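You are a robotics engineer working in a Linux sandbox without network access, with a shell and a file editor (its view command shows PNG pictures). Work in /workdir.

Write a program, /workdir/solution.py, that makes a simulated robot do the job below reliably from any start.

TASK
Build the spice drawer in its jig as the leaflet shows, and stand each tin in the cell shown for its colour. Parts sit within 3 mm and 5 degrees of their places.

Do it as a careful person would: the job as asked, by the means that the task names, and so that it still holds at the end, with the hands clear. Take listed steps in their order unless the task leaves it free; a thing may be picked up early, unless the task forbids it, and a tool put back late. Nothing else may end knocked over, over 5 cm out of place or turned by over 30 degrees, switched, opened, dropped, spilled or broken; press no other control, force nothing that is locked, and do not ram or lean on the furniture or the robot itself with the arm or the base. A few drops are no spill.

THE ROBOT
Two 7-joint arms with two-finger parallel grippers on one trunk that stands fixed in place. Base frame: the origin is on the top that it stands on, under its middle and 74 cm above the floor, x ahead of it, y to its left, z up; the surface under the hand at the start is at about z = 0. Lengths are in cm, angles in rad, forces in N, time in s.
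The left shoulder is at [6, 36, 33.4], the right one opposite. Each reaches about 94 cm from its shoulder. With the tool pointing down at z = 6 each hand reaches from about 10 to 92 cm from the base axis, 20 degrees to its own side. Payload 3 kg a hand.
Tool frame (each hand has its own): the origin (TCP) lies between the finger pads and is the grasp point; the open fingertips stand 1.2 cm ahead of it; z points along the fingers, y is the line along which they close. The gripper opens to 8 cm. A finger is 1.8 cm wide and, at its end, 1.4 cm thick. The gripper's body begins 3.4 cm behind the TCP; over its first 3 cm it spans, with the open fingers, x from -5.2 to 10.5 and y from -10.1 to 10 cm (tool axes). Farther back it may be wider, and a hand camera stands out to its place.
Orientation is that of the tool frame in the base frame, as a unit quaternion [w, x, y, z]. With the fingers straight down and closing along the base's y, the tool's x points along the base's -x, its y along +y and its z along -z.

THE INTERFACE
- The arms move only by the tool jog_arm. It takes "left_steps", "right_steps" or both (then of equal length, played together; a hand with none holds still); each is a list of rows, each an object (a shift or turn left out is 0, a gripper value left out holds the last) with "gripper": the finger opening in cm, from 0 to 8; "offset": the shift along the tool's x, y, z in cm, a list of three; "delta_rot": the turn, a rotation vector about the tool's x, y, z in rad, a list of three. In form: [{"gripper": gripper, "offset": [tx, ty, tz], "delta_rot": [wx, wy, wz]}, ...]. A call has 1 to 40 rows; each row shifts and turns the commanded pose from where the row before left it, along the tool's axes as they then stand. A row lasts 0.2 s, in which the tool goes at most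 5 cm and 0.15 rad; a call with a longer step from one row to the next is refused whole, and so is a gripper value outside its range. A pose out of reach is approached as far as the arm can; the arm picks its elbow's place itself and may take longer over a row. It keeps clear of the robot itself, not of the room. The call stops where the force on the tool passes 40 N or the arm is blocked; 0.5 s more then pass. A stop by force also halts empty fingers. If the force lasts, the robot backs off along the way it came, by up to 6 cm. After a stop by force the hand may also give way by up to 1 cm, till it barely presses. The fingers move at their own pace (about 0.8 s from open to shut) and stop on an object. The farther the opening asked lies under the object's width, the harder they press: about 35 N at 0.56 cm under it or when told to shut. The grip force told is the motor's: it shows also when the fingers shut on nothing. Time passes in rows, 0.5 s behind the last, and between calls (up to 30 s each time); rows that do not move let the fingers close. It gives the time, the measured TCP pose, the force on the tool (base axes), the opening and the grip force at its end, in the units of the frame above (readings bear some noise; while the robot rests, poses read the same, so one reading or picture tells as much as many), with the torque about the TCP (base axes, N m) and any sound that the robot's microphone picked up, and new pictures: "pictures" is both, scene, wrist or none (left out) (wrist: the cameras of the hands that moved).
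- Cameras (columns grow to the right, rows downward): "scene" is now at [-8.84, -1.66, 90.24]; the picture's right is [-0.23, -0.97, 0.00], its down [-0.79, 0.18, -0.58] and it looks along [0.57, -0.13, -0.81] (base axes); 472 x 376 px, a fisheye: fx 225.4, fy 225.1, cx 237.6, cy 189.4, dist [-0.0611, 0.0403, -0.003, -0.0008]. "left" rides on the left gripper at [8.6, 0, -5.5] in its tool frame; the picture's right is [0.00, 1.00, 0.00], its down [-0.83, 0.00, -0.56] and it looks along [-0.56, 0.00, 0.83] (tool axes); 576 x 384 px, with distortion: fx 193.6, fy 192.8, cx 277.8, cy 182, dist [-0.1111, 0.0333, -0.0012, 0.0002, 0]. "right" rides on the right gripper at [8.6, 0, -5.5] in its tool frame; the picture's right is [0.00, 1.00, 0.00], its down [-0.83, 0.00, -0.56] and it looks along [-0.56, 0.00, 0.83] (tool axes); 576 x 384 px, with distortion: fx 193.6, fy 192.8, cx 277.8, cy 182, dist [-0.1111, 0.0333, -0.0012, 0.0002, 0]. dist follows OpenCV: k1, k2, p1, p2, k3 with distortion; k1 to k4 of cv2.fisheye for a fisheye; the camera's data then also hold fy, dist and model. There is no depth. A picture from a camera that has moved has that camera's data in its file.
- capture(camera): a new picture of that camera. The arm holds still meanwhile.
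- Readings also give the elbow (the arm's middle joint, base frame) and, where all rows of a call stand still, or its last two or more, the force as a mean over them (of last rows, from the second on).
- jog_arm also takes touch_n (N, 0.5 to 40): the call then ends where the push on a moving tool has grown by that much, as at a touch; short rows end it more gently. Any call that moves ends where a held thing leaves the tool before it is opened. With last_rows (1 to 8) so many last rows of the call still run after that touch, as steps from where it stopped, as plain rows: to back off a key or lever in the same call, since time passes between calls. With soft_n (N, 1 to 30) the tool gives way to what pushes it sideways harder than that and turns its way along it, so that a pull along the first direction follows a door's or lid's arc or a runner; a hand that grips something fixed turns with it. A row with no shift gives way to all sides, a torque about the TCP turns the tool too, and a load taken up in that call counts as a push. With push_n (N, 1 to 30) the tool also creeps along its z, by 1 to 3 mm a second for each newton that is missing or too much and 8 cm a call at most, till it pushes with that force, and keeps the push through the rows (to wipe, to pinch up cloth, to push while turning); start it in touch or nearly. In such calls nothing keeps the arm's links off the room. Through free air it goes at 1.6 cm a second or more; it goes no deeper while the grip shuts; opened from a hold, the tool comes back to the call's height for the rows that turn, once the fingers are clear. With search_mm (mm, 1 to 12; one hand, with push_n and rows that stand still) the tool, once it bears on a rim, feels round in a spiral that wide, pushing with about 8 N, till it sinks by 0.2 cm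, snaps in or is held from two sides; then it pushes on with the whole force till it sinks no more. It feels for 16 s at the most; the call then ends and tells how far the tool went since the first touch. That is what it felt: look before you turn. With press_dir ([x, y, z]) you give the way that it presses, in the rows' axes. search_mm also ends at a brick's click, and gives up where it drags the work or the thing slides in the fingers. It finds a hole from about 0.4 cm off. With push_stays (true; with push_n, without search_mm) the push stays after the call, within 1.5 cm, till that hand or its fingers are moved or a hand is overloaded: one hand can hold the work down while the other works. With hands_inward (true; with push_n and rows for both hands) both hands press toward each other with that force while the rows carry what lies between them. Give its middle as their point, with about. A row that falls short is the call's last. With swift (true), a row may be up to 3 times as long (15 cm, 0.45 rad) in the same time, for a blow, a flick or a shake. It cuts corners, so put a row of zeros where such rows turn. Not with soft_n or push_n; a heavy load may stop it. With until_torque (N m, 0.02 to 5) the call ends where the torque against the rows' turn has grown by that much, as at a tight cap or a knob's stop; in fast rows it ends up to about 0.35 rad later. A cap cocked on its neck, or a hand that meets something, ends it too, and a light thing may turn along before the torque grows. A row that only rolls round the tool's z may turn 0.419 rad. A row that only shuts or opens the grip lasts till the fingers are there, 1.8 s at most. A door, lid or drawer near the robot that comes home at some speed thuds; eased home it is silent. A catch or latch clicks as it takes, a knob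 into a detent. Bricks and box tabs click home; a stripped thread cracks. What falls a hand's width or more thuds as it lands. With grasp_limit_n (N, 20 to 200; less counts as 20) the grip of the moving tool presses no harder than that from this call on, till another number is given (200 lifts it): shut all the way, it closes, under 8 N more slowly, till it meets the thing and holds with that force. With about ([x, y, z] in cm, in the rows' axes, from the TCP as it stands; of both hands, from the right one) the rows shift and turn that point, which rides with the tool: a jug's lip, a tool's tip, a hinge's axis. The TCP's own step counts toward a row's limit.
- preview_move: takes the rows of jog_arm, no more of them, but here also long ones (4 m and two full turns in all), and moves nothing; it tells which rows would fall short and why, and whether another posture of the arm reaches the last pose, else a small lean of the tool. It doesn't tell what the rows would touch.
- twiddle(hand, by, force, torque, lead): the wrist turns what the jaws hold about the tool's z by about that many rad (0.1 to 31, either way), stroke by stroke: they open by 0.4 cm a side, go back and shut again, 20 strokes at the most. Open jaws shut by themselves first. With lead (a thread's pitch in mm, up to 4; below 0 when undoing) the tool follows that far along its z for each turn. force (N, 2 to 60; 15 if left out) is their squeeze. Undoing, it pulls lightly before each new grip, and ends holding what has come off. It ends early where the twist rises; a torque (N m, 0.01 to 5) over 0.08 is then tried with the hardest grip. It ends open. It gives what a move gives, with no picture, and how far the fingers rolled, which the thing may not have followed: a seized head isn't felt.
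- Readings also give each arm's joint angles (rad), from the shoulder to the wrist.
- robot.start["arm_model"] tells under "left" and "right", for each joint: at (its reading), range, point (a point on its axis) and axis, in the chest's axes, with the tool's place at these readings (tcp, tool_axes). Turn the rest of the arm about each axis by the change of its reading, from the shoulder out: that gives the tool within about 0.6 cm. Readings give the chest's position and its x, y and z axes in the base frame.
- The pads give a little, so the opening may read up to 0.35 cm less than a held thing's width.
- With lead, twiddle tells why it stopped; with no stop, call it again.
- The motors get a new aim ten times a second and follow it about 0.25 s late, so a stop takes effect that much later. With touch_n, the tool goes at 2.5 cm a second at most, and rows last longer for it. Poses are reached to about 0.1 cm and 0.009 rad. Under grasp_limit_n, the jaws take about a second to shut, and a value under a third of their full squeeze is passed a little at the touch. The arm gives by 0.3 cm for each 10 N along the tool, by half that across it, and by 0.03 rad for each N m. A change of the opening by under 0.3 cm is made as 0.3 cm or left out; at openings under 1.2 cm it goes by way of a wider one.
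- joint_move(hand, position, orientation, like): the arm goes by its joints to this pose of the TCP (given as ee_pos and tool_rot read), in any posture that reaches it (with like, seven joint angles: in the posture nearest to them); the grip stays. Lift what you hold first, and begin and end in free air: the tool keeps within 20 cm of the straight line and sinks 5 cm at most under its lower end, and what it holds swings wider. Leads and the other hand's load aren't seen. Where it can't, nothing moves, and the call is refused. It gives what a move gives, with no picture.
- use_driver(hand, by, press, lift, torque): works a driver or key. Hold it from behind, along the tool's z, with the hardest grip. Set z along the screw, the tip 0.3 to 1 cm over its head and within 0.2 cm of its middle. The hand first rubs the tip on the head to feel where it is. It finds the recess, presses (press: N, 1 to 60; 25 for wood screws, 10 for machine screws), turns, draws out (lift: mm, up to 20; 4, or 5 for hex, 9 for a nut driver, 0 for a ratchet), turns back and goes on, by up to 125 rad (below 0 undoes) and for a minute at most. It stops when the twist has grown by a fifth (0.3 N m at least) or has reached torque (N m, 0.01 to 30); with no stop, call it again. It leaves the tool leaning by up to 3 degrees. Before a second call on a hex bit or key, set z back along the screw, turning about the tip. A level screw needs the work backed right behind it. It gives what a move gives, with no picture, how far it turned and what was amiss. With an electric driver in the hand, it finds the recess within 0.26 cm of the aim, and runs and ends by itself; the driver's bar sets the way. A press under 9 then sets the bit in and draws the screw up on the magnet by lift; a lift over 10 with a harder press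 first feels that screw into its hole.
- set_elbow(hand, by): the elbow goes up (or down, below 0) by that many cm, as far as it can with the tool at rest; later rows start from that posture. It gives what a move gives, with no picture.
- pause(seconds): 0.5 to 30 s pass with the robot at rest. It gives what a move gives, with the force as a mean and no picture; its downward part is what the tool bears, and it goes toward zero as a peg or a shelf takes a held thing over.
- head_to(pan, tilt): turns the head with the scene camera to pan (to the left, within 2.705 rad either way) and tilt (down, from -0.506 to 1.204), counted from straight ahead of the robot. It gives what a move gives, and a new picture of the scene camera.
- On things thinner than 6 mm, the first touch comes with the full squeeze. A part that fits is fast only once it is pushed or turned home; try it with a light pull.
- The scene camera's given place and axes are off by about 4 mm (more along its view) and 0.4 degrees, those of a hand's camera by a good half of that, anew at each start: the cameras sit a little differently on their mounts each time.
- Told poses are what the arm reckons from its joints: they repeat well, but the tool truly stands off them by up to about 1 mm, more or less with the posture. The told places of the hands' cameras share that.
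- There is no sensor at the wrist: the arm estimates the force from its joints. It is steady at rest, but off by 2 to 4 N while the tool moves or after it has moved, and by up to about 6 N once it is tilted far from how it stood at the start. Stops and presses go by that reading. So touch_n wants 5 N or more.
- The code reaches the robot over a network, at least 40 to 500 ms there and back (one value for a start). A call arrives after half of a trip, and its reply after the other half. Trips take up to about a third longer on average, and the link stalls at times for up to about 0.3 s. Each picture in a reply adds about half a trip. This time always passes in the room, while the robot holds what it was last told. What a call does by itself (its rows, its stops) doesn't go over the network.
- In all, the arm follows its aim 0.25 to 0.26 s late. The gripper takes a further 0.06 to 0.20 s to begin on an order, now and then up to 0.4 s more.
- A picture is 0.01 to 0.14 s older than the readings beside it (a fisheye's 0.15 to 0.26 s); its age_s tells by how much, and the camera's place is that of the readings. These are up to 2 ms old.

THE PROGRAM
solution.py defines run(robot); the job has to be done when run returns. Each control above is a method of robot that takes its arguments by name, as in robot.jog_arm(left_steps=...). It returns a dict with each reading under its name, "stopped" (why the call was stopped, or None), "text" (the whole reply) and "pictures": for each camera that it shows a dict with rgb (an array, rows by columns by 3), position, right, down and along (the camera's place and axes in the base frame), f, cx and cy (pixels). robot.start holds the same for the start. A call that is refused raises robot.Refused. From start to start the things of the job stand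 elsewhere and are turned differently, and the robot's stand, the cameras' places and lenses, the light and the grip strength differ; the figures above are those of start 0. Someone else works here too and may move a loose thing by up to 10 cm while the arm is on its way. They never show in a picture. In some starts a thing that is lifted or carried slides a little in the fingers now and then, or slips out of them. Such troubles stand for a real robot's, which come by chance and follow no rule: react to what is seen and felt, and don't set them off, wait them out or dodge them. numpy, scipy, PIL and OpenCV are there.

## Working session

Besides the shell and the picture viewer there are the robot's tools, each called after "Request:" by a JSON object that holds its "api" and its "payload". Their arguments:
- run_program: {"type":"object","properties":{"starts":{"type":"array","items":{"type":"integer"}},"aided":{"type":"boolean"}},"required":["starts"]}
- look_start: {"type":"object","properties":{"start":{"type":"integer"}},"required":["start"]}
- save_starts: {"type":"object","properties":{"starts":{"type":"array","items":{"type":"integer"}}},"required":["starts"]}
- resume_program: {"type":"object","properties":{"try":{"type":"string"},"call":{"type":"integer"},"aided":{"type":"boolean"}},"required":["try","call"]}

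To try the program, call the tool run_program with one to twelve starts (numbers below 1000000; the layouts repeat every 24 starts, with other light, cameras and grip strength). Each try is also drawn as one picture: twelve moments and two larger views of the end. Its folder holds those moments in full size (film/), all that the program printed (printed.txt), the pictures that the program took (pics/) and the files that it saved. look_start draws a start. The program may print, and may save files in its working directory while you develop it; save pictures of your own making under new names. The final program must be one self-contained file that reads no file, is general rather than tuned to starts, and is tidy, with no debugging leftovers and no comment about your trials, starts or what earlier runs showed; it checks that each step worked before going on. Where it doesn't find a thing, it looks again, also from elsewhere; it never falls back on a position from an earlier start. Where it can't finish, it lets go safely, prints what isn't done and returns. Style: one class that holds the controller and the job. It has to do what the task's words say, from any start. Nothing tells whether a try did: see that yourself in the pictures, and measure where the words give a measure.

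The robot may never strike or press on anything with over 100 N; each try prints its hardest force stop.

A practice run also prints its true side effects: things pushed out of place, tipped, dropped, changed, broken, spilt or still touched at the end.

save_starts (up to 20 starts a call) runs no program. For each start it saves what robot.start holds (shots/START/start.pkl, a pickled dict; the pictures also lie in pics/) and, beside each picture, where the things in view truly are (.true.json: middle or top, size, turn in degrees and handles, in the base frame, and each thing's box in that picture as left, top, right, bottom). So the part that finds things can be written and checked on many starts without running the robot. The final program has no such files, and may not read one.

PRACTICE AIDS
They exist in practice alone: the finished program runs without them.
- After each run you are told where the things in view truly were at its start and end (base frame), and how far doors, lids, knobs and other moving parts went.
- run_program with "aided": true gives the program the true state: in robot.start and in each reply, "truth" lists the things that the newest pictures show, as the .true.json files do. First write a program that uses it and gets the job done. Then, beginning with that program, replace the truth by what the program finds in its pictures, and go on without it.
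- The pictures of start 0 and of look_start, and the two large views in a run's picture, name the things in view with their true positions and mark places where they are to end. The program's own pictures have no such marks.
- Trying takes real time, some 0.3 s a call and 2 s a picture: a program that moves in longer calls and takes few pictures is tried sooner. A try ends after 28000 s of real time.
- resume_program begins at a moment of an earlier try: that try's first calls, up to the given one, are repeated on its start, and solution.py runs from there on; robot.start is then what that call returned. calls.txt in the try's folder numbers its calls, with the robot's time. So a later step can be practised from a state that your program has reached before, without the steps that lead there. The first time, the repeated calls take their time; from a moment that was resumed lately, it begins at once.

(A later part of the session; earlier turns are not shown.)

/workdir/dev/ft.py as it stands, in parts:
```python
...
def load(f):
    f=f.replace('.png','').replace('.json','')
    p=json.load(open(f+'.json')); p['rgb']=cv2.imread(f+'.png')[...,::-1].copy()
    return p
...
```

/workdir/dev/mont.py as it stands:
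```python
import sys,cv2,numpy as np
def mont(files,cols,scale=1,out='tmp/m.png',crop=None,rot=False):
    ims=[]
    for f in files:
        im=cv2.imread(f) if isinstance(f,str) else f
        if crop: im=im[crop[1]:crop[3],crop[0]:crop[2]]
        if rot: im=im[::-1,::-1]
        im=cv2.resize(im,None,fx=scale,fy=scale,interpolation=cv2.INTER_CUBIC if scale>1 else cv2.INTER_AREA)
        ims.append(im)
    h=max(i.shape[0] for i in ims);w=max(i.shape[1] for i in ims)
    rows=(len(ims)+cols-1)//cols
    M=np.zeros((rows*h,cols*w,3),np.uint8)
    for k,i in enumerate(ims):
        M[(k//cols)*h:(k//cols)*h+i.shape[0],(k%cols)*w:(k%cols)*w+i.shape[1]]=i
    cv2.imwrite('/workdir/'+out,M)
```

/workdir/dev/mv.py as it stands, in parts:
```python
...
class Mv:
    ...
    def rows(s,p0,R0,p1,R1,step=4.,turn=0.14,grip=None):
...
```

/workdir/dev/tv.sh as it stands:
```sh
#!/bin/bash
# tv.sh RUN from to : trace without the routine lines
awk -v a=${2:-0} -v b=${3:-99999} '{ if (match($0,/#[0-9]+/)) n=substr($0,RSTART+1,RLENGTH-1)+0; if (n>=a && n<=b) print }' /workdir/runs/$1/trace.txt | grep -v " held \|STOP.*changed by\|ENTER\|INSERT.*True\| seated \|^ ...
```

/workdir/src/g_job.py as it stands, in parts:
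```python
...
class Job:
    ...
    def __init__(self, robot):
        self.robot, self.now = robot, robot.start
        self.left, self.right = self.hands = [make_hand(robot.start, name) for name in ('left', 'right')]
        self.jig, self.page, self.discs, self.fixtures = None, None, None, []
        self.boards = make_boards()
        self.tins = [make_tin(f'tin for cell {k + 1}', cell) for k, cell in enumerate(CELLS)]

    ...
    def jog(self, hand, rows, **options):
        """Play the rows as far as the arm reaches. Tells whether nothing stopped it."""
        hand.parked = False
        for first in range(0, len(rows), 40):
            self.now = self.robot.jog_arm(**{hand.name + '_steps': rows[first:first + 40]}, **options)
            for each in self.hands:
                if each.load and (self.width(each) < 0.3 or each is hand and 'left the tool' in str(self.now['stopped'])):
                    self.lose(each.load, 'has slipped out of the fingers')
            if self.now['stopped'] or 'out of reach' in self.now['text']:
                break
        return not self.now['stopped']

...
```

```bash
cd /workdir && for d in runs/029_* runs/030_* runs/031_*; do [ -f $d/trace.txt ] && grep -A1 "slipped\|not between" $d/trace.txt | grep -v "^--" | sed 's/  */ /g; s/TROUBLE the //; s/ has slipped out of the fingers/ SLIP/; s/ merit [0-9.]*$//; s/ T .*//; s/ divider//; s/tin for cell /tin/' | cut -c1-95 | sed "s#^#$(basename $d) #" ; done | grep -v preview | head -70
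```

```text
029_start49 #412 short 4 SLIP
029_start49 #425 MATCH short 4 [30.99 50.72] merit 0.00 [30.99 50.71 10.02] yaw -0 tilt 0 
029_start50 #279 short 3 SLIP
029_start50 #292 MATCH short 3 [39.7 36.71] merit 0.74 [37.91 41.57 2.21] yaw -81 tilt 90 
029_start52 #476 tin8 SLIP
029_start52 #491 MATCH tin8 [ 15.78 -15.57] merit 0.76 [ 10.24 -15.44 2.27] yaw 178 tilt 88 
029_start53 #174 front long SLIP
029_start53 #187 MATCH front long [37.57 38.3 ] merit 0.79 [37.52 38.36 2.4 ] yaw -0 tilt 0 
029_start53 #403 tin2 SLIP
029_start53 #416 MATCH tin2 [ 50.85 -20.06] merit 0.71 [ 49.74 -25.38 3.44] yaw -129 tilt 1 
029_start53 #519 tin6 SLIP
029_start53 #532 MATCH tin6 [ 41.49 -41.27] merit 0.74 [ 40.71 -42.86 3.39] yaw 98 tilt 0 
029_start53 #575 tin8 SLIP
029_start53 #590 MATCH tin8 [18.9 -9.6] merit 0.68 [ 17.83 -10.1 3.3 ] yaw -16 tilt 0 
029_start55 #267 short 3 SLIP
029_start55 #280 MATCH short 3 [28.81 67.03] merit 0.77 [28.27 66.89 2.56] yaw 0 tilt 0 
029_start56 #74 left side SLIP
029_start56 #87 MATCH left side [37.6 28.51] merit 0.73 [37.51 28.66 3.14] yaw -0 tilt 2 
029_start56 #110 left side SLIP
029_start56 #123 MATCH left side [37.74 28.49] merit 0.77 [37.66 28.61 3.13] yaw -0 tilt 1 
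029_start56 #224 back SLIP
029_start56 #237 MATCH back [37.54 36.01] merit 0.92 [37.37 35.99 3.17] yaw -0 tilt 1 
029_start56 #648 tin6 SLIP
029_start56 #661 MATCH tin6 [ 49.86 -26.7 ] merit 0.72 [ 52.08 -25.6 3.4 ] yaw -6 tilt 1 
029_start58 #290 short 3 SLIP
029_start58 #303 MATCH short 3 [38.93 38.55] merit 0.66 [36.26 40.49 2.19] yaw -24 tilt 88 
029_start58 #495 tin4 SLIP
029_start58 #508 MATCH tin4 [ 54.32 -30.78] merit 0.71 [ 50.57 -30.03 2.23] yaw 126 tilt 90 
029_start58 #542 tin4 SLIP
029_start58 #555 MATCH tin4 [ 27.54 -31.5 ] merit 0.67 [ 24.41 -32.8 2.15] yaw -160 tilt 89 
029_start58 #600 tin4 SLIP
029_start59 #300 short 4 SLIP
029_start59 #313 MATCH short 4 [28.93 60.79] merit 0.00 [28.94 60.77 7.14] yaw 0 tilt 0 
030_start49 #212 short 1 SLIP
030_start49 #225 MATCH short 1 [48.89 39.43] merit 0.81 [47.22 43.96 3.69] yaw 0 tilt 0 
030_start49 #464 tin3 SLIP
030_start49 #479 MATCH tin3 [ 24.98 -21.24] merit 0.78 [ 24.58 -21.72 3.43] yaw -140 tilt 0 
030_start58 #407 tin3 SLIP
030_start58 #422 MATCH tin3 [ 28.96 -27.69] merit 0.76 [ 28.63 -28.38 3.41] yaw -118 tilt 0 
030_start62 #471 tin8 SLIP
030_start62 #484 MATCH tin8 [ 31.56 -28.66] merit 0.76 [ 22.13 -33.39 2.33] yaw -167 tilt 90 
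030_start63 #403 tin2 SLIP
030_start63 #416 MATCH tin2 [ 22.42 -41.99] merit 0.78 [ 21.21 -40.78 3.44] yaw 43 tilt 1 
030_start65 #73 left side SLIP
030_start65 #86 MATCH left side [32.97 18.51] merit 0.77 [32.97 18.59 3.17] yaw -0 tilt 2 
030_start68 #378 tin2 SLIP
030_start68 #393 MATCH tin2 [ 40.29 -21.05] merit 0.85 [ 36.06 -33.34 2.23] yaw -99 tilt 91 
030_start69 #248 short 1 SLIP
030_start69 #261 MATCH short 1 [47.73 42.63] merit 0.84 [45.69 46.96 2.39] yaw -1 tilt 1 
030_start69 #444 tin1 SLIP
030_start69 #457 MATCH tin1 [ 30.1 -29.37] merit 0.77 [ 21.44 -32.53 2.34] yaw -168 tilt 89 
031_start62 #149 rear long SLIP
031_start62 #162 MATCH rear long [37.66 29.48] merit 0.73 [37.55 29.6 2.39] yaw -0 tilt 1 
031_start62 #627 tin8 SLIP
031_start62 #640 MATCH tin8 [ 42.77 -29.74] merit 0.76 [ 42.87 -29.27 2.25] yaw -5 tilt 91 
031_start62 #674 tin8 is not between the fingers
031_start62 #687 MATCH tin8 [ 38.78 -52.54] merit 0.81 [ 40.19 -52.88 2.26] yaw 6 tilt 90 
031_start68 #65 left side SLIP
031_start68 #78 MATCH left side [37.08 28.56] merit 0.77 [37.44 28.57 3.17] yaw -0 tilt 2 
031_start68 #228 front long SLIP
031_start68 #241 MATCH front long [37.44 43.33] merit 0.76 [37.45 43.27 2.37] yaw -0 tilt 1 
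031_start68 #371 short 3 SLIP
031_start68 #384 MATCH short 3 [33.49 47.07] merit 0.72 [33.68 47.03 2.43] yaw 0 tilt 2 
031_start69 #135 back SLIP
031_start69 #148 MATCH back [37.62 35.86] merit 0.90 [37.52 35.86 3.23] yaw -0 tilt 2 
031_start69 #375 short 3 is not between the fingers
031_start69 #388 MATCH short 3 [29.82 46.95] merit 0.82 [29.66 46.85 2.41] yaw -1 tilt 1 
031_start69 #593 tin6 SLIP
031_start69 #606 MATCH tin6 [ 54.97 -28.73] merit 0.81 [ 61.56 -33.04 2.26] yaw -53 tilt 90 
031_start71 #418 short 4 SLIP
```

```bash
cd /workdir && cat dev/lg.py; python dev/lg.py 034_start73 521 523 | cut -c1-400; python - <<'E'
import pickle
for run,n in (('034_start73',522),('034_start76',665),('034_start77',779)):
    s,log=pickle.load(open(f'runs/{run}/log.pkl','rb'))
    r=log[n-1][2]
    print(run,{k:v for k,v in r.items() if k.startswith(('right','left')) and ('joint' in k or 'elbow' in k or 'pos' in k or 'rot' in k)})
E
```

```text
"""python dev/lg.py RUN a b [truth-substring]"""
import pickle,sys
st,log=pickle.load(open(f'/workdir/runs/{sys.argv[1]}/log.pkl','rb'))
for k in range(int(sys.argv[2])-1,min(len(log),int(sys.argv[3]))):
    n,kw,r=log[k]; h='right' if 'right_steps' in kw or kw.get('camera')=='right' else 'left'
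    a=' '.join(f'{a}={b}' if not isinstance(b,list) else f'{a[0]}x{len(b)}'+(str(b[0]) if 'gripper' in b[0] else '') for a,b in kw.items())
    if not isinstance(r,dict) or n!='jog_arm': print(k+1,n,a)
    else: print(k+1,a,'t',r['time_s'],r[h+'_ee_pos'],'F',r[h+'_wrist_force'],'M',r[h+'_torque'],'w',r[h+'_width'],(r['stopped'] or '')[11:70])
    if len(sys.argv)>4 and isinstance(r,dict) and n=='jog_arm':
        for t in r.get('truth',[]):
            if sys.argv[4] in t['name']: print('       ',t['name'],t['centre'],t['yaw'],t['tilt'],t['foot_top_z'])
521 rx40 t 884.1 [48.55, -7.29, 21.95] F [-0.9, 2.3, 1.5] M [-0.34, -0.07, -0.16] w 4.48 
522 rx15 t 887.4 [41.64, 0.51, 22.34] F [-0.5, 3.6, 0.8] M [-0.4, -0.11, 0.01] w 4.48 row 13 (right hand): the arm was blocked (forearm on someth
523 preview_move rx20
034_start73 {'left_ee_pos': [29.98, 61.95, 34.96], 'left_tool_rot': [0.001, -0.248, 0.969, -0.001], 'left_joint angles': [-0.248, -0.721, -0.508, 2.606, -0.347, 1.211, -0.014], 'left_elbow': [-10.0, 36.1, 61.89], 'right_ee_pos': [41.64, 0.51, 22.34], 'right_tool_rot': [0.491, -0.511, 0.524, 0.474], 'right_joint angles': [2.262, -1.635, -1.913, 2.203, -2.656, -0.239, 0.794], 'right_elbow': [32.01, -55.2, 28.6], "right joints allow a turn about the tool's z of": [2.269, -4.538]}
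034_start76 {'left_ee_pos': [30.15, 61.99, 35.09], 'left_tool_rot': [0.002, -0.246, 0.969, 0.0], 'left_joint angles': [1.351, 0.93, -2.344, 2.571, 0.628, 1.368, -0.888], 'left_elbow': [16.5, 15.91, 56.9], 'right_ee_pos': [56.26, -39.22, 15.23], 'right_tool_rot': [-0.56, -0.205, 0.788, -0.149], 'right_joint angles': [-0.354, 0.995, 0.674, 1.368, -0.74, 2.246, -0.061], 'right_elbow': [35.92, -41.62, 45.2], "right joints allow a turn about the tool's z of": [2.443, -3.84]}
034_start77 {'left_ee_pos': [40.16, 1.06, 26.98], 'left_tool_rot': [-0.111, 0.653, 0.742, 0.1], 'left_joint angles': [-0.518, 0.22, 1.424, 2.145, -0.386, 1.26, -0.34], 'left_elbow': [17.08, 32.9, 64.02], 'right_ee_pos': [41.21, -6.98, 22.03], 'right_tool_rot': [0.467, -0.53, 0.468, 0.531], 'right_joint angles': [2.183, -1.581, -1.93, 2.124, -2.854, -0.574, 1.005], 'right_elbow': [30.5, -57.39, 30.19], "right joints allow a turn about the tool's z of": [1.047, -4.538]}
```

View /workdir/runs/034_start76/film.png

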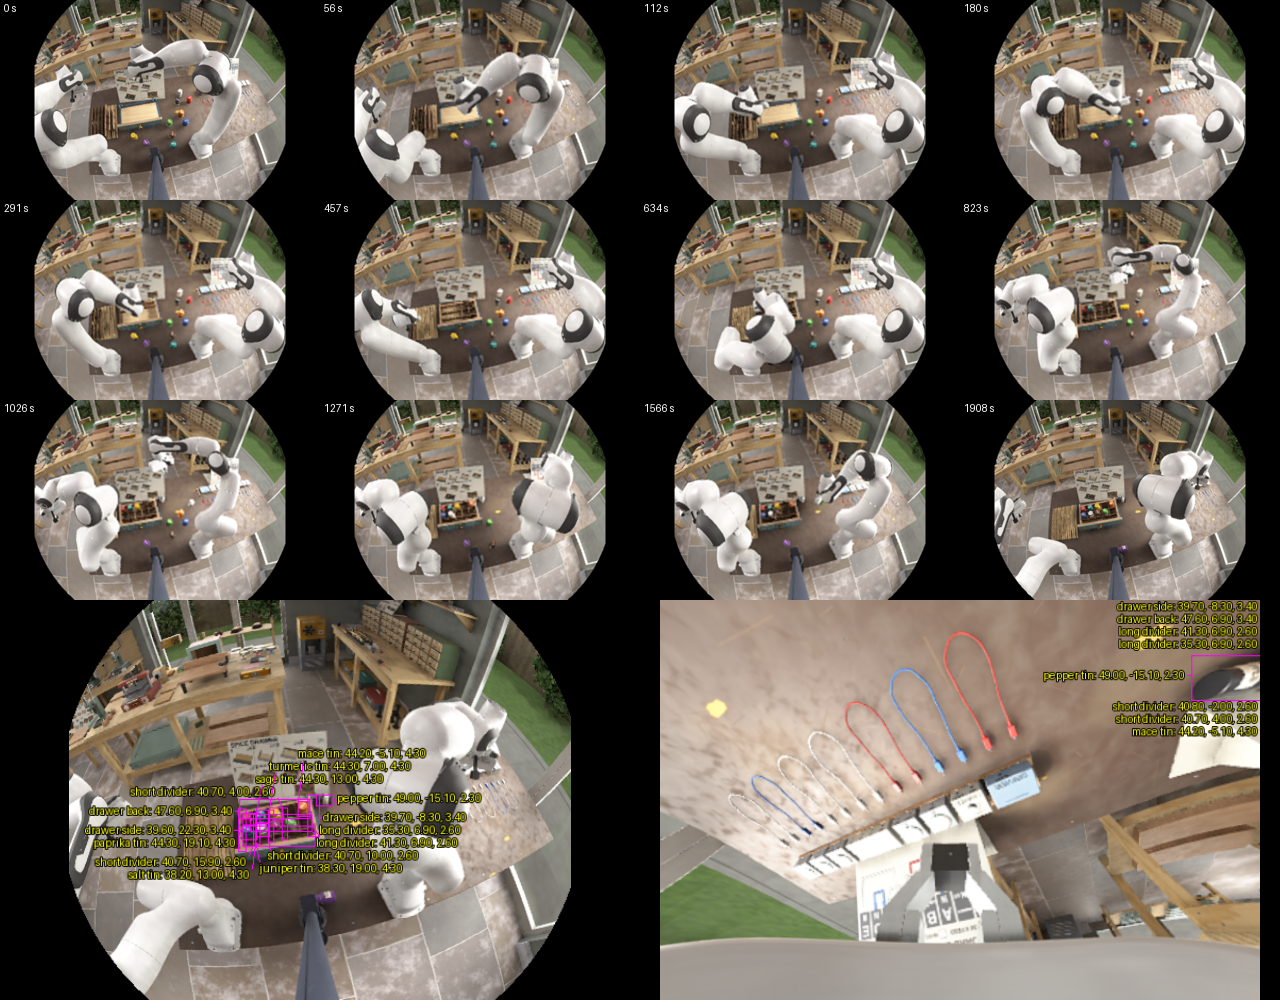

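```bash
cd /workdir && python - <<'E'
import cv2,glob,numpy as np
fs=sorted(glob.glob('shots/*/pics/*scene.png'),key=lambda f:int(f.split('/')[1]))
print(len(fs),fs[:3])
ims=[]
for f in fs[:24]:
    im=cv2.imread(f)[40:330,200:472].copy(); cv2.putText(im,f.split('/')[1],(5,20),0,.7,(0,255,255),2); ims.append(cv2.resize(im,None,fx=.8,fy=.8,interpolation=cv2.INTER_AREA))
while len(ims)%6: ims.append(ims[0]*0)
cv2.imwrite('tmp/m.png',np.vstack([np.hstack(ims[k:k+6]) for k in range(0,len(ims),6)]))
E
ls runs/034_start73/film
```

```text
24 ['shots/0/pics/000_scene.png', 'shots/1/pics/000_scene.png', 'shots/2/pics/000_scene.png']
00_0s.png
01_41s.png
02_96s.png
03_139s.png
04_219s.png
05_303s.png
06_472s.png
07_650s.png
08_808s.png
09_955s.png
10_1190s.png
11_1368s.png
```

View /workdir/tmp/m.png

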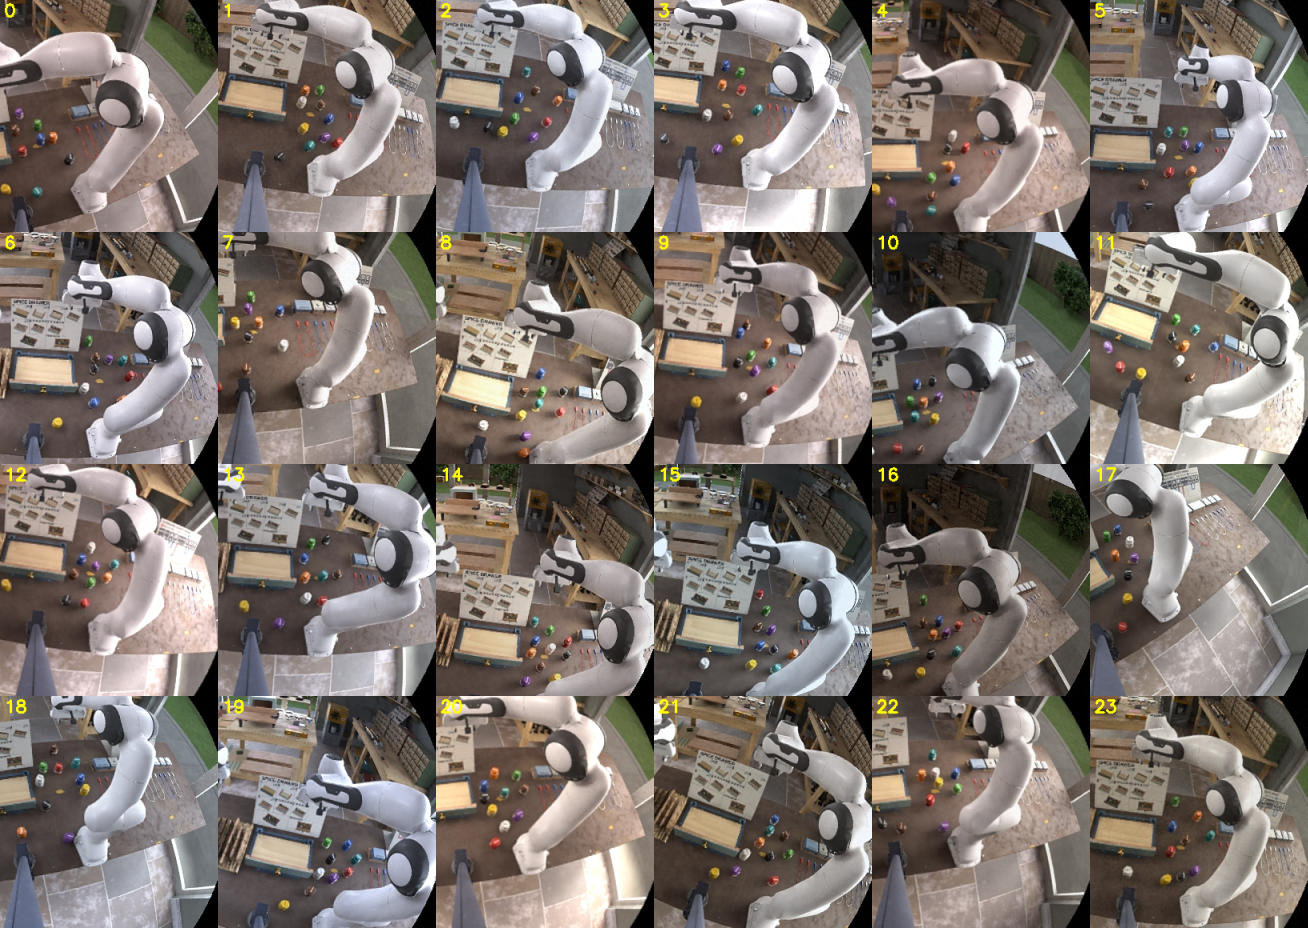

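```bash
cd /workdir && dev/tv.sh 034_start77 763 787 150; python dev/lg.py 034_start77 768 783 | cut -c1-200; python - <<'E'
import pickle
s,log=pickle.load(open(f'runs/034_start77/log.pkl','rb'))
print(log[779][2]['text'][:600])
E
cat dev/ft.py
```

```text
#763 PLAN tin6 [41.36 -43.78 2.09] right [36.67 -0.26 2.72 -1.26 -0.27 0.] open 6.4 strain 0.14 2
 #764 tin right [41.35 -43.79 2.09] moved [-0.01 -0.01] merit 0.58 inJ T juniper [41.5, -47.2, 2.3] y-176.0 t90 [-0.8, 5.5]
 #767 took right w 4.46 tool in thing [-0.59 0. 1.61 0. 187.08 0.]
 #777 took left w 3.68 tool in thing [0.04 0. 6.62 0. 314.16 0.]
 #779 PASSED TIN to left 3.68 T juniper [40.1, 1.9, 23.9] y-25.0 t15 [19.8, 28.0]
 #780 preview row 15: joint 6, 7 at its end (1 is at the shoulder); short by 0.5 cm 
 #781 preview row 16: joint 6, 7 at its end (1 is at the shoulder); short by 1.7 cm 
 #782 preview row 15: joint 6, 7 at its end (1 is at the shoulder); short by 0.5 cm 
 #783 preview row 16: joint 6, 7 at its end (1 is at the shoulder); short by 1.7 cm 
#783 TROUBLE the right hand finds no way merit 0.58
 #784 preview row 15: joint 6, 7 at its end (1 is at the shoulder); short by 0.5 cm 
 #785 preview row 16: joint 6, 7 at its end (1 is at the shoulder); short by 1.7 cm 
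 #786 preview row 15: joint 6, 7 at its end (1 is at the shoulder); short by 0.5 cm 
 #787 preview row 16: joint 6, 7 at its end (1 is at the shoulder); short by 1.7 cm 
#787 TROUBLE the right hand finds no way merit 0.58
768 rx9 t 1261.0 [41.37, -45.43, 7.72] F [-0.5, -0.2, -0.1] M [0.01, -0.1, -0.1] w 4.46 
769 preview_move rx31
770 rx40 t 1270.1 [46.92, -13.67, 22.0] F [-1.5, -3.0, 1.2] M [-0.02, -0.08, 0.16] w 4.46 
771 rx17 t 1274.1 [40.05, 2.03, 22.05] F [-0.6, 0.5, 2.9] M [-0.47, -0.14, 0.12] w 4.46 
772 lx1{'gripper': 6.3} t 1275.3 [30.08, 62.03, 35.0] F [-1.2, 0.5, 2.7] M [-0.05, -0.42, 0.0] w 6.28 
773 preview_move lx22
774 lx22 t 1280.5 [40.12, 1.08, 32.03] F [-1.3, 0.0, 2.6] M [-0.04, -0.26, -0.14] w 6.28 
775 lx6 touch_n=10 t 1282.3 [40.19, 1.16, 29.19] F [-0.5, -0.1, 1.7] M [-0.05, -0.26, -0.06] w 6.28 
776 lx5 touch_n=10 t 1283.9 [40.16, 1.08, 27.0] F [0.4, -0.4, 2.1] M [0.09, -0.12, 0.04] w 6.28 
777 lx1{'gripper': 0.0} t 1285.1 [40.16, 1.08, 27.0] F [-0.5, -0.3, 2.0] M [0.1, -0.14, 0.02] w 3.68 
778 rx1{'gripper': 8.0} t 1286.3 [40.08, 1.97, 22.05] F [-0.1, 0.1, 3.3] M [-0.48, -0.05, 0.15] w 7.96 
779 rx5 t 1288.3 [41.21, -6.98, 22.03] F [-0.8, 1.9, 4.5] M [-0.53, -0.26, -0.07] w 7.96 
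780 preview_move rx24
781 preview_move rx25
782 preview_move rx24
783 preview_move rx25
right hand would fall short: row 15, 16, 17, 18, 19, 20, 21, 22, 23 (row 15: joint 6, 7 at its end (1 is at the shoulder); short by 0.5 cm and 0.017 rad; another posture of the arm reaches the last pose)
import sys,glob,json,os,pickle,time; sys.path.insert(0,'/workdir/dev')
exec(compile(''.join(open(_f).read() for _f in sorted(glob.glob('/workdir/src/[a-z]_*.py'))),'/workdir/solution.py','exec'))
from mont import mont
np.set_printoptions(precision=3,suppress=True,linewidth=170)
def load(f):
    f=f.replace('.png','').replace('.json','')
    p=json.load(open(f+'.json')); p['rgb']=cv2.imread(f+'.png')[...,::-1].copy()
    return p
def start(i): return pickle.load(open(f'/workdir/shots/{i}/start.pkl','rb'))
def told_mount(d,h):
    T=pose(d[h+'_ee_pos']); T[:3,:3]=Rotation.from_matrix(np.array(d['arm_model'][h]['tool_axes']).T).as_matrix()
    return inverse(T)@told_pose(d['pictures'][h])
def handview(f,M,mp,w,sig=(.05,.05,.05,.0015,.0015,.0015)):
    p=load(f); tool=make_frame(told_pose(p)@inverse(M),play=make_play(sig),shape=gripper_shape(w))
    v=make_view(p,make_frame(M,tool,mp),tool); v.name=f
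    return v
def sceneview(f):
    p=load(f) if isinstance(f,str) else f
    return make_view(p,make_frame(told_pose(p),play=make_play((.4,.4,.5,.005,.005,.005))))
def overlay(v,s=2,reach=3,rot=True):
    im=cv2.resize(np.clip(v.rgb,0,255).astype(np.uint8)[...,::-1],None,fx=s,fy=s,interpolation=cv2.INTER_CUBIC)
    for b,(P,A,L) in zip(v.bodies,visible_edges(v) if v.bodies else []):
        if not len(P): continue
        T=world(b); px,n=edge_normals(v,carry(T,P),A@T[:3,:3].T); o,t=snap(v,px,n,reach)
        for a,nn,oo,tt in zip(px,n,o,t):
            c=(0,255,0) if abs(oo)<1.2 and tt>.15 else (0,0,255) if tt>.15 else (255,0,0)
            f=lambda q:tuple(int(round(x*16)) for x in (q+.5)*s-.5)
            cv2.circle(im,f(a),18,c,-1,cv2.LINE_AA,4)
            if tt>.15: cv2.line(im,f(a),f(a+nn*oo),(0,255,255),1,cv2.LINE_AA,4)
    return im[::-1,::-1].copy() if rot and not v.fisheye else im
def edge_table(views,shape,reach=4,minn=8):
    D={}
    for v in views:
        for b,(P,A,L) in zip(v.bodies,visible_edges(v)):
            if b.shape is not shape or not len(P): continue
            T=world(b); W=carry(T,P); px,n=edge_normals(v,W,A@T[:3,:3].T); o,t=snap(v,px,n,reach)
            rate=((project(v,W+0.001*np.eye(3)[:,None])-px)*n).sum(-1).T/0.001@T[:3,:3]
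            for k in range(len(P)):
                if t[k]>.2: D.setdefault(L[k],[]).append(np.r_[rate[k],o[k],t[k]])
    for l,r in sorted(D.items()):
        r=np.array(r)
        if len(r)<minn: continue
        x=np.zeros(3)
        for _ in range(8):
            w=r[:,4]/(1+((r[:,3]-r[:,:3]@x)/.7)**2); H=r[:,:3].T@(r[:,:3]*w[:,None])+np.eye(3)*60; x=np.linalg.solve(H,r[:,:3].T@(w*r[:,3]))
        P=shape.points[shape.lines==l]
        print('xyz'[shape.axes[shape.lines==l][0].argmax()],np.round(P.mean(0),2),len(r),'shift',np.round(x,2),'sd',np.round(np.sqrt(np.diag(np.linalg.inv(H))),2),'mad %.2f'%np.median(np.abs(r[:,3]-r[:,:3]@x)))
JY={6:-3,13:-3,14:-3,15:-3,16:-3,17:-3,19:-3,5:2,9:2,0:17,3:17,11:17,7:27}
def JJ(i):
    i%=24
    return (25. if i in (8,17) else 30.),float(JY.get(i,7))
RECS={int(f.split('start')[1].split('/')[0]):f for f in sorted(glob.glob('/workdir/runs/01[12]_start*/rec.pkl'))}
def rec(i):
    r=pickle.load(open(RECS[i],'rb')); mp={h:make_play((.17,.17,.17,.003,.003,.003)) for h in ('left','right')}; V=[]
    for tag,h,p,w,ql,qr in r['pics']:
        if h=='scene': v=sceneview(p)
        else:
            M=told_mount(r['start'],h); tool=make_frame(told_pose(p)@inverse(M),play=make_play((.05,.05,.05,.0015,.0015,.0015)),shape=gripper_shape(max(w,.1)))
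            v=make_view(p,make_frame(M,tool,mp[h]),tool)
        v.tag=tag; v.hand=h; v.q={'left':ql,'right':qr}; V.append(v)
    return r,V,mp
def bgr(v): 
    im=v.rgb.astype(np.uint8)[...,::-1]
    return im if v.fisheye else im[::-1,::-1]
def calib(i):
    r,V,mp=rec(i); jig=make_frame(pose((*JJ(i),0)),play=make_play((1,1,0,0,0,.01)),shape=DRAWER); face=make_frame(np.eye(4),jig,shape=FACE); fx=make_frame(np.eye(4),jig,shape=FIXTURES)
    for v in V: v.bodies=[jig,face]; v.screens+=[fx]
    W=[v for v in V if not v.fisheye]
    fit(W,[jig.play,*mp.values()]+[v.tool.play for v in W],(6,4,3,2))
    fit(V[:1],[V[0].camera.play],(4,3,2))
    return r,V,mp,jig
def plane(v,o,u,w,nu,nv):
    g=np.asarray(o,float)+np.arange(nu)[None,:,None]*np.asarray(u,float)+np.arange(nv)[:,None,None]*np.asarray(w,float)
    return sample(v.rgb,project(v,g)).astype(np.uint8)[...,::-1].copy()
class Yes:
    class Refused(Exception): pass
    def preview_move(s, **k): return {'text': 'fine'}
def state(name):
    job = Job.__new__(Job); vars(job).update(pickle.load(open(f'/workdir/tmp/st_{name}.pkl', 'rb'))); job.robot = Yes()
    for t in job.tins:
        t.shape = TIN
        if t.frame: t.frame.shape = TIN
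    return job
```

```bash
cd /workdir && cat src/d_tins.py src/f_fallen.py
```

```text
# ---------------------------------------------------------------- tins

TIN_TOP, TIN_RADIUS, CAP_RADIUS = 6.9, 2.3, 1.9


def ring(radius, z, angles):
    return np.c_[radius * np.cos(angles), radius * np.sin(angles), np.full(len(angles), z)]


def tin_shape(step, *arcs):
    """The edges that a tin shows to an eye in the direction of its x: its outline, and arcs (radius, height, middle,
    half angle) of its rims."""
    points, axes = [], []
    for radius, z, middle, half in arcs:
        for angles in np.array_split(middle + span(half, step / radius), round(half * 1.3)):
            points.append(ring(radius, z, angles))
            axes.append(ring(1, 0, angles + np.pi / 2))
    for radius, z, half in ((TIN_RADIUS, 2.5, 1.9), (CAP_RADIUS, 6.05, 0.5)):
        for y in (-radius, radius):
            points.append(grid([0], [y], z + span(half, step)))
            axes.append(np.tile([0, 0, 1.0], (len(points[-1]), 1)))
    blocks = [[(-r * a, r * a), (-r * b, r * b), (0.05, top)] for r, top in ((TIN_RADIUS, 4.7), (CAP_RADIUS, 6.85))
              for a, b in ((0.88, 0.35), (0.35, 0.88), (0.67, 0.67))]
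    lines = np.repeat(np.arange(len(points)), [len(p) for p in points])
    return Record(points=np.concatenate(points), axes=np.concatenate(axes), lines=lines, blocks=np.array(blocks))


TIN, ROUGH_TIN = (tin_shape(step, (1.87, TIN_TOP, 0, 3.1), (TIN_RADIUS, 0, 0, 1)) for step in (0.2, 0.9))
NEAR_TIN = tin_shape(0.2, (1.87, 6.8, np.pi, 2))
FALLEN_TIN = tin_shape(0.2, (1.85, 6.85, 0, 3.1), (2.25, 0.05, 0, 3.1))
TIN_SURFACE = np.concatenate([ring(radius, z, span(3, 0.3)) for radius, z in (
    (1, 0), (TIN_RADIUS, 0), (TIN_RADIUS, 1.2), (TIN_RADIUS, 2.4), (TIN_RADIUS, 3.6), (TIN_RADIUS, 4.8),
    (CAP_RADIUS, 6), (CAP_RADIUS, TIN_TOP), (0.8, TIN_TOP))])


def make_tin(name, cell):
    """A tin with its cell, its colours as seen so far, and the grips that were tried on it where it stands."""
    return Record(name=name, shape=TIN, height=TIN_TOP, cell=cell, colours=np.zeros((0, 3)), hold=None, tried=[],
                  frame=None, lost=None, steps=0, done=False)


def stands(T):
    return T[2, 2] > 0.99


def tidied(T):
    """A tin's measured pose with its y level, and set upright and on the table or the drawer's floor if it nearly is."""
    x, y, z = T[:3, 2]
    if stands(T):
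        foot = carry(T, (0, 0, TIN_TOP / 2)) - (0, 0, TIN_TOP / 2)
        return pose((*foot[:2], next((level for level in (0, FLOOR) if abs(foot[2] - level) < 0.4), foot[2])))
    return pose(T[:3, 3], (0, 0, np.arctan2(y, x))) @ pose(turn=(0, np.arccos(z) if z > -0.99 else np.pi, 0))


def facing(view, tin, shape=TIN):
    """The tin as a body for this view."""
    x, y, _ = carry(inverse(world(tin)), eye_of(view))
    return make_frame(pose(turn=(0, 0, np.arctan2(y, x))), tin, shape=shape)


def turned_to(eye, feet, vectors):
    """Vectors of the tin's shape, turned as the eye sees them on a tin at each of these feet."""
    way = eye[:2] - feet[:, :2]
    c, s = (way / np.linalg.norm(way, axis=1, keepdims=True).clip(1e-6)).T[:, :, None]
    x, y, z = vectors.T
    return np.stack([c * x - s * y, s * x + c * y, z + 0 * c], -1)


def tin_scores(view, feet):
    """How well a tin standing at each foot point would suit the picture; nan where its cap is out of sight."""
    eye, slopes = eye_of(view), slopes_of(view, 1.0)
    seen = np.flatnonzero(np.all([sees(view, feet + p) for p in ring(2, TIN_TOP, np.arange(4) * np.pi / 2)], 0))
    scores = np.full(len(feet), np.nan)
    rim = ROUGH_TIN.points[:, 2] == TIN_TOP
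    for part in np.array_split(seen, 1 + len(seen) // 8000):
        points = turned_to(eye, feet[part], ROUGH_TIN.points) + feet[part, None]
        shown = support(view, points, turned_to(eye, feet[part], ROUGH_TIN.axes), slopes)
        slant = (np.linalg.norm(eye[:2] - feet[part, :2], axis=1) / (eye[2] - 3) * 1.5).clip(0, 1) / 2
        scores[part] = shown[:, rim].mean(1) * (1 - slant) + shown[:, ~rim].mean(1) * slant
    return scores


def tin_map(views, xs, ys):
    """A grid of foot points, and how well a tin at each would suit all these views."""
    feet = grid(xs, ys, [0])
    scores = np.array([tin_scores(view, feet) for view in views]).reshape(len(views), len(xs), len(ys))
    seen = ~np.isnan(scores)
    scores = maximum_filter(np.nan_to_num(scores), (1, 3, 3))
    return feet, cv2.GaussianBlur(((scores * seen).sum(0) + 0.15) / (seen.sum(0) + 1), (0, 0), 0.7).ravel()


def peaks(feet, scores, count):
    """The best few foot points, no two closer than tins can stand, with their scores."""
    scores, found = scores.copy(), []
    for _ in range(count):
        found.append((feet[scores.argmax()], scores.max()))
        scores[np.linalg.norm(feet - found[-1][0], axis=1) < 4.4] = -1
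    return found


def colours_on(view, tin, heights):
    """The colours that show on a tin's cap, and at these heights on its side."""
    angles = span(0.8, 0.1)
    points = carry(world(facing(view, tin)), np.concatenate(
        [ring(TIN_RADIUS + 0.05, z, angles) for z in heights] + [ring(CAP_RADIUS + 0.05, 6.1, angles)]))
    return sample(view.rgb, project(view, points[sees(view, points)]))


def tin_colour(view, tin):
    """The median colour of the unlabelled bands of a tin's side, or nan where too little of them shows."""
    colours = colours_on(view, tin, (0.6, 3.9, 4.2))
    return np.median(colours, 0) if len(colours) > 25 else np.full(3, np.nan)


def note_colours(view, tin):
    points = carry(world(tin.frame), ring(1.4, TIN_TOP, span(3, 0.2)))
    tin.colours = np.r_[tin.colours, colours_on(view, tin.frame, (0.6, 1.4, 2.2, 3, 3.8, 4.3)),
                        sample(view.rgb, project(view, points[sees(view, points)]))]


# ---------------------------------------------------------------- finding a thing that has fallen

CHART_STEP, CHART_HALF = 0.15, 27
LIKELY, SURE = 0.3, 0.56


def shades(colours):
    """Colours as two ratios and a brightness, scaled to about what tells them apart."""
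    r, g, b = np.moveaxis(np.log(colours + 6), -1, 0)
    return np.stack([(r - g) / 0.025, (g - b) / 0.03, (r + g + b) / 1.2], -1)


def make_chart(view, centre):
    """A view as cast on the table: for each ray its shade, the known body that it meets (or -1), and how high up."""
    eye, steps = eye_of(view), span(CHART_HALF, CHART_STEP)
    middle = eye + (centre - eye) * eye[2] / (eye[2] - centre[2])
    points, size = grid(middle[0] + steps, middle[1] + steps, [0]), (len(steps), len(steps))
    pixels, depths = project(view, points), np.array([meets(body, eye, points) for body in view.screens])
    tops = np.where(in_picture(view, pixels), eye[2] * (1 - depths.min(0).clip(0, 1)), eye[2])
    return Record(eye=eye, corner=points[0, :2], tops=maximum_filter(tops.reshape(size), 3),
                  bodies=np.where(depths.min(0) < 1, depths.argmin(0), -1).reshape(size),
                  shades=shades(sample(cv2.GaussianBlur(view.rgb, (0, 0), 0.7), pixels)).reshape(*size, 3))


def shades_of(bodies, charts):
    return np.concatenate([c.shades[~maximum_filter(~np.isin(c.bodies, bodies), 3) & (c.tops < 15)] for c in charts])


def density(known, asked):
    """How common each asked shade is among the known ones."""
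    bins = [np.round(s + (40, 40, 0)).astype(int).clip(0, (99, 99, 15)) for s in (known, asked)]
    counts = np.zeros((100, 100, 16))
    np.add.at(counts, tuple(bins[0].T), 1 / len(known))
    return gaussian_filter(counts, 1.0)[tuple(np.moveaxis(bins[1], -1, 0))]


def weigh_charts(charts, own, alike):
    """Note for each ray how much its shade speaks for a thing with these shades rather than for the known scene.

    Known bodies that look alike, and patches too broad for the thing, don't speak for it."""
    bodies, open_, seen = (np.array([part(c) for c in charts]) for part in
                           (lambda c: c.bodies, lambda c: c.tops < 15, lambda c: c.shades))
    like, odds, fitting = np.isin(bodies, alike), -np.ones(bodies.shape), density(own, seen) + 1e-6
    for caution in (0.5, 2, 3):
        usual = caution * density(seen[open_ & ~like & (gaussian_filter(odds, (0, 2, 2)) < 0.2)], seen)
        odds = (fitting - usual) / (fitting + usual)
        like |= np.isin(bodies, [k for k in np.unique(bodies[open_])
                                 if k >= 0 and np.mean(odds[open_ & (bodies == k)] > 0) > 0.3])
    odds = np.where(maximum_filter(like, (1, 5, 5)), odds.clip(None, 0.05), odds)
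    odds -= (gaussian_filter(np.where(open_, odds, -1), (0, 25, 25)) + 0.3).clip(0) * 1.5 * (odds > 0) * odds
    for chart, part in zip(charts, np.float32(odds)):
        chart.odds = part


def lattice(count):
    """Points spread evenly over a square about zero, no two in line."""
    k = np.arange(count) + 0.5
    return np.c_[k / count, k * 0.618 % 1] - 0.5


def board_skin(board):
    """Patches of a board's surface about its middle, in opposite pairs: midpoint, way to either patch, area."""
    length, count = 2 * board.half, int(board.half) + 10
    (u, v), (s, t) = lattice(2 * count).T, lattice(count).T
    mids = np.r_[np.c_[u * length, 0 * u, v * board.height], np.c_[s * length, t * board.thick, 0 * s]]
    ways = np.repeat([(0, board.thick / 2, 0), (0, 0, board.height / 2)], (2 * count, count), 0)
    return mids, ways, np.repeat([board.height / 2, board.thick], (2 * count, count)) * length / count


def tin_skin():
    parts = []
    for radius, low, high, count in ((TIN_RADIUS, 0, 4.8, 40), (CAP_RADIUS, 4.8, TIN_TOP, 20)):
        u, v = (lattice(count) + 0.5).T
        parts.append((np.outer(low + u * (high - low), (0, 0, 1)), ring(radius, 0, np.pi * v),
                      np.full(count, np.pi * radius * (high - low) / count)))
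    u, v = (lattice(24) + 0.5).T
    half = np.where(TIN_RADIUS * np.sqrt(u) < CAP_RADIUS, TIN_TOP, 4.8) / 2
    parts.append((ring(TIN_RADIUS * np.sqrt(u), half, 2 * np.pi * v), np.outer(half, (0, 0, 1)),
                  np.full(24, np.pi * TIN_RADIUS ** 2 / 24)))
    mids, ways, areas = map(np.concatenate, zip(*parts))
    return mids - (0, 0, TIN_TOP / 2), ways, areas


def cover_scores(charts, skin, places, turns):
    """For each pose of a thing how much of the rays that it would cover speaks for it, less what speaks against."""
    mids, ways, areas = (np.float32(part) for part in skin)
    turns = np.float32(turns.as_matrix().transpose(1, 0, 2))
    mids, ways = turns @ mids.T + np.float32(places.T[..., None]), turns @ ways.T
    areas, scores = areas / np.linalg.norm(skin[1], axis=1).astype(np.float32), 0
    for chart in charts:
        eye = np.float32(chart.eye)[:, None, None]
        facing = ((eye - mids) * ways).sum(0)
        points = mids + np.sign(facing) * ways
        gain = eye[2] / (eye[2] - points[2].clip(None, 14))
        i, j = ((eye[:2] + (points[:2] - eye[:2]) * gain - np.float32(chart.corner)[:, None, None]) / CHART_STEP
                + 0.5).astype(np.int32).clip(0, len(chart.tops) - 1)
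        shown = chart.odds[i, j] * (points[2] > chart.tops[i, j] - 0.3)
        scores += (shown * np.abs(facing) * gain ** 3) @ areas / chart.eye[2]
    return scores / len(charts)


def make_solids(frames, centre, step=0.2):
    """A test of whether points lie in one of these bodies or under the table, or too high for a thing at rest."""
    axes = [centre[0] + span(26, step), centre[1] + span(26, step), np.arange(-0.3, 14.6, step)]
    points = grid(*axes)
    full = (points[:, 2] < 0) | (points[:, 2] > 14.3)
    for frame in frames:
        local = carry(inverse(world(frame)), points)
        near = np.flatnonzero(within(local, bounds(frame.shape.blocks.transpose(0, 2, 1).reshape(-1, 3))[None]))
        full[near] |= within(local[near], frame.shape.blocks)
    full = full.reshape([len(axis) for axis in axes])
    return lambda p: full[tuple(np.moveaxis(((p - points[0]) / step + 0.5).astype(int).clip(0, np.array(full.shape) - 1), -1, 0))]


def climb(merit, places, turns, size, rounds=((3000, 1.0), (1200, 0.7), (500, 0.4), (200, 0.2), (100, 0.1))):
    """Improve the best of many poses by ever smaller random steps. Gives them, the best first."""
    random = np.random.default_rng(0)
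    merits = np.concatenate([merit(places[k:k + 2000], turns[k:k + 2000]) for k in range(0, len(places), 2000)])
    for count, step in rounds:
        best = np.argsort(-merits)[:count * 10]
        cells = np.unique(places[best] // 4, axis=0, return_inverse=True)[1].ravel()
        crowded = np.concatenate([np.flatnonzero(cells == cell)[count // 6:] for cell in np.unique(cells)])
        best = np.delete(best, crowded)[:count]
        places, turns, merits = places[best], turns[best], merits[best]
        for _ in range(round(16 / step ** 0.7)):
            shift, turn = random.normal(0, step, (2, *places.shape)) * (random.random((2, *places.shape)) < 0.5)
            new_places, new_turns = places + turns.apply(shift * size[0]), turns * Rotation.from_rotvec(turn * size[1])
            new_merits = merit(new_places, new_turns)
            better = new_merits > merits
            places, merits = np.where(better[:, None], new_places, places), np.maximum(merits, new_merits)
            turns = Rotation.from_quat(np.where(better[:, None], new_turns.as_quat(), turns.as_quat()))
    return [pose(places[k], turns[k].as_rotvec()) for k in np.argsort(-merits)]


def likely_poses(charts, skin, solid, lost, swing, count=150000):
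    """Distinct poses of a thing's middle that suit the charts, sought about the one in which it was lost; and the
    measure by which they are judged."""
    random, half = np.random.default_rng(0), (np.abs(skin[0]) + np.abs(skin[1])).max(0)
    core = np.r_[skin[0] + 0.6 * skin[1], skin[0] - 0.6 * skin[1]][::3]

    def merit(places, turns, weight=0.12):
        clashes = solid(core @ turns.as_matrix().transpose(0, 2, 1) + places[:, None]).mean(1)
        return cover_scores(charts, skin, places, turns) * np.exp(-weight * places[:, 2]) - clashes * skin[2].sum()

    places = np.c_[random.laplace(lost[:2, 3], 4, (count, 2)), random.uniform(0.5, 9, count)]
    angles = random.laplace((yaw_of(lost), 0, 0), (swing, 1.5 / half[0], 1.5), (count, 3))
    steps, found = np.array([0.5 + half / 10, 1 / np.maximum(half[[1, 2, 0]], half[[2, 0, 1]])]), []
    for T in climb(merit, places, Rotation.from_euler('ZYX', angles), steps):
        if all(apart(T, other)[0] > 0.6 or abs(T[:3, 2] @ other[:3, 2]) < 0.97 for other in found):
            found.append(T)
    return found, lambda T: merit(T[None, :3, 3], Rotation.from_matrix(T[None, :3, :3]), 0)[0] / skin[2].sum()


def middle_of(thing):
    return pose((0, 0, thing.height / 2))


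def match_tin(views, tin, T):
    """The pose of a tin whose middle lies about as T, with its cap to the side at which the edges show best."""
    tried = []
    for turn in (0, np.pi):
        middle = make_frame(T @ pose(turn=(turn, 0, 0)), play=make_play((0.3, 0.3, 0.3, 0.15, 0.15, 0)))
        for reach in (4, 2):
            for view in views:
                view.bodies = [facing(view, make_frame(inverse(middle_of(tin)), middle), FALLEN_TIN)]
            fit(views, [middle.play], (reach, reach))
        tried.append((edge_merit(views), world(middle)))
    return max(tried, key=lambda entry: entry[0])


def match_board(views, board, T):
    """The pose of a board whose middle lies about as T, the way round in which its ends and notches show best."""
    middle, tried = make_frame(T, play=make_play((0, 0.3, 0.3, 0.2, 0.03, 0.03))), []
    whole, ends = (make_frame(inverse(middle_of(board)), middle, shape=s) for s in (board.shape, crosswise(board.shape)))
    for view in views:
        view.bodies = [whole]
    fit(views, [middle.play])
    rebase(middle, (0.2, 0.2, 0.2, 0.05, 0.02, 0.02))
    for view in views:
        view.bodies = [ends]
    for middle.local in [middle.local @ pose(turn=turn) for turn in np.pi * np.eye(4, 3)]:
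        shown = search(views, ends, grid(span(2, 0.1), [0], [0], [0], [0], [0]), 1.0, middle)
        tried.append((shown - 2.5 * apart(middle.local, board.lost)[1], middle.local))
    middle.local = max(tried, key=lambda entry: entry[0])[1]
    for view in views:
        view.bodies = [whole]
    fit(views, [middle.play])
    return edge_merit(views), world(middle)


def best_match(views, thing, centre, wooden):
    """The likeliest pose of a lost thing around a place, and how sure it is: sure enough from SURE on."""
    charts, screens = [make_chart(view, centre) for view in views], views[0].screens
    if thing.shape is TIN:
        own = np.concatenate([shades(thing.colours) * (k, k, 1) + (0, 0, d) for k in (0.85, 1, 1.15) for d in (-1, 0, 1)])
        alike, skin, swing, match = [], tin_skin(), 3.0, match_tin
    else:
        alike = [k for k, body in enumerate(screens) if any(body is wood for wood in wooden)]
        own = shades_of(alike, charts)
        if len(own) < 3000:
            own = np.r_[own, shades_of(alike, [make_chart(view, world(wooden[0])[:3, 3]) for view in views])]
        skin, swing, match = board_skin(thing), 0.4, match_board
    if len(own) < 100:
        return thing.lost, 0.0
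    weigh_charts(charts, own, alike)
    guesses, cover = likely_poses(charts, skin, make_solids(screens, centre), pose(centre, (0, 0, yaw_of(thing.lost))), swing)
    tried = [match(views, thing, T) for T in guesses[:6]]
    jolts = np.random.default_rng(0).normal(0, (0.3, 0.3, 0.3, 0.25, 0.1 * swing, 0.02), (6, 6))
    for jolt in jolts:
        best = max(tried, key=lambda entry: entry[0] + cover(entry[1]))[1]
        tried.append(match(views, thing, best @ pose(jolt[:3], jolt[3:])))
    edges, T = max(tried, key=lambda entry: entry[0] + cover(entry[1]))
    return T @ inverse(middle_of(thing)), edges + min(cover(T), 0.1)
```

```bash
cd /workdir && python dev/lg.py 032_start78 441 447 | cut -c1-220; cat > dev/spikes.py <<'E'
import pickle,glob,sys,numpy as np
n=0;rows=[]
for f in sorted(glob.glob('/workdir/runs/0[23]*_start*/log.pkl')):
    try: st,log=pickle.load(open(f,'rb'))
    except Exception as e: continue
    prev=None
    for k,(name,kw,r) in enumerate(log):
        if name!='jog_arm' or not isinstance(r,dict): continue
        h='left' if 'left_steps' in kw else 'right'; s=kw[h+'_steps']
        if len(s)==1 and s[0].get('gripper')==0 and prev is not None and (r[h+'_width']>0.3 or r['stopped']):
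            d=np.subtract(r[h+'_ee_pos'],prev[h+'_ee_pos'])
            kind='board' if prev[h+'_width']<3.7 else 'tin'
            rows.append((f.split('/')[3],k+1,kind,prev[h+'_ee_pos'],prev[h+'_width'],r[h+'_width'],d.round(2),r[h+'_wrist_force'],r['stopped']))
        prev=r
pickle.dump(rows,open('/workdir/tmp/grips.pkl','wb'))
for kind in ('board','tin'): print(kind,sum(r[2]==kind for r in rows))
for r in rows:
    if r[-1] or np.linalg.norm(r[6])>0.2: print(*r[:-1],(r[-1] or '')[10:90])
E
python dev/spikes.py
```

```text
441 lx18 t 700.5 [36.87, 40.69, 8.08] F [-2.2, -0.5, 1.0] M [0.06, -0.17, 0.16] w 1.99 
442 capture camera=left
443 lx1 t 701.6 [37.26, 40.63, 5.9] F [-2.0, 2.4, 1.2] M [-0.33, -0.25, -0.04] w 1.99 
444 lx5 touch_n=10 t 703.2 [37.22, 40.62, 3.5] F [-0.4, -0.3, 1.4] M [-0.07, 0.07, 0.22] w 1.99 
445 lx1{'gripper': 0.0} t 704.1 [39.38, 40.95, 5.51] F [0.0, 1.2, 1.5] M [-0.23, 0.11, -0.02] w 0.56 row 1 (left hand): the force on the tool passed its limit a
446 capture camera=left
447 lx5 t 705.8 [39.38, 41.01, 12.07] F [-0.3, 1.6, -1.3] M [-0.22, 0.09, -0.1] w 0.59 
board 757
tin 774
024_start17 601 tin [33.67, -3.21, 8.86] 4.65 4.45 [ 0.03 -0.02 -0.03] [-1.0, -0.2, 0.8]  row 1 (left hand): the force on the tool passed its limit at 40 N (the readings
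028_start26 319 board [37.65, 39.51, 3.55] 2.0 0.54 [-0.11  0.02  0.03] [1.5, 2.0, 1.6]  row 1 (left hand): the force on the tool passed its limit at 40 N (the readings
029_start59 423 board [29.18, 60.55, 3.54] 2.0 0.59 [0.01 0.26 0.04] [0.1, 4.6, 0.7] 
030_start69 184 board [37.5, 43.15, 3.53] 1.98 0.58 [0.   0.02 0.04] [-1.7, -0.2, 1.1]  row 1 (left hand): the force on the tool passed its limit at 40 N (the readings
031_start71 103 board [37.07, 32.24, 5.26] 2.56 1.16 [-0.03 -0.02  0.02] [0.4, 0.5, -1.2]  row 1 (left hand): the force on the tool passed its limit at 40 N (the readings
032_start75 381 tin [52.43, -36.44, 4.76] 5.62 3.37 [-0.13 -0.11 -0.26] [2.5, 0.5, 4.5] 
032_start77 919 tin [42.21, -51.06, 2.31] 5.59 3.68 [-0.03 -0.05  0.03] [-1.7, 0.2, 1.2]  row 1 (right hand): the force on the tool passed its limit at 40 N (the reading
032_start78 445 board [37.22, 40.62, 3.5] 1.99 0.56 [2.16 0.33 2.01] [0.0, 1.2, 1.5]  row 1 (left hand): the force on the tool passed its limit at 384 N (the reading
```

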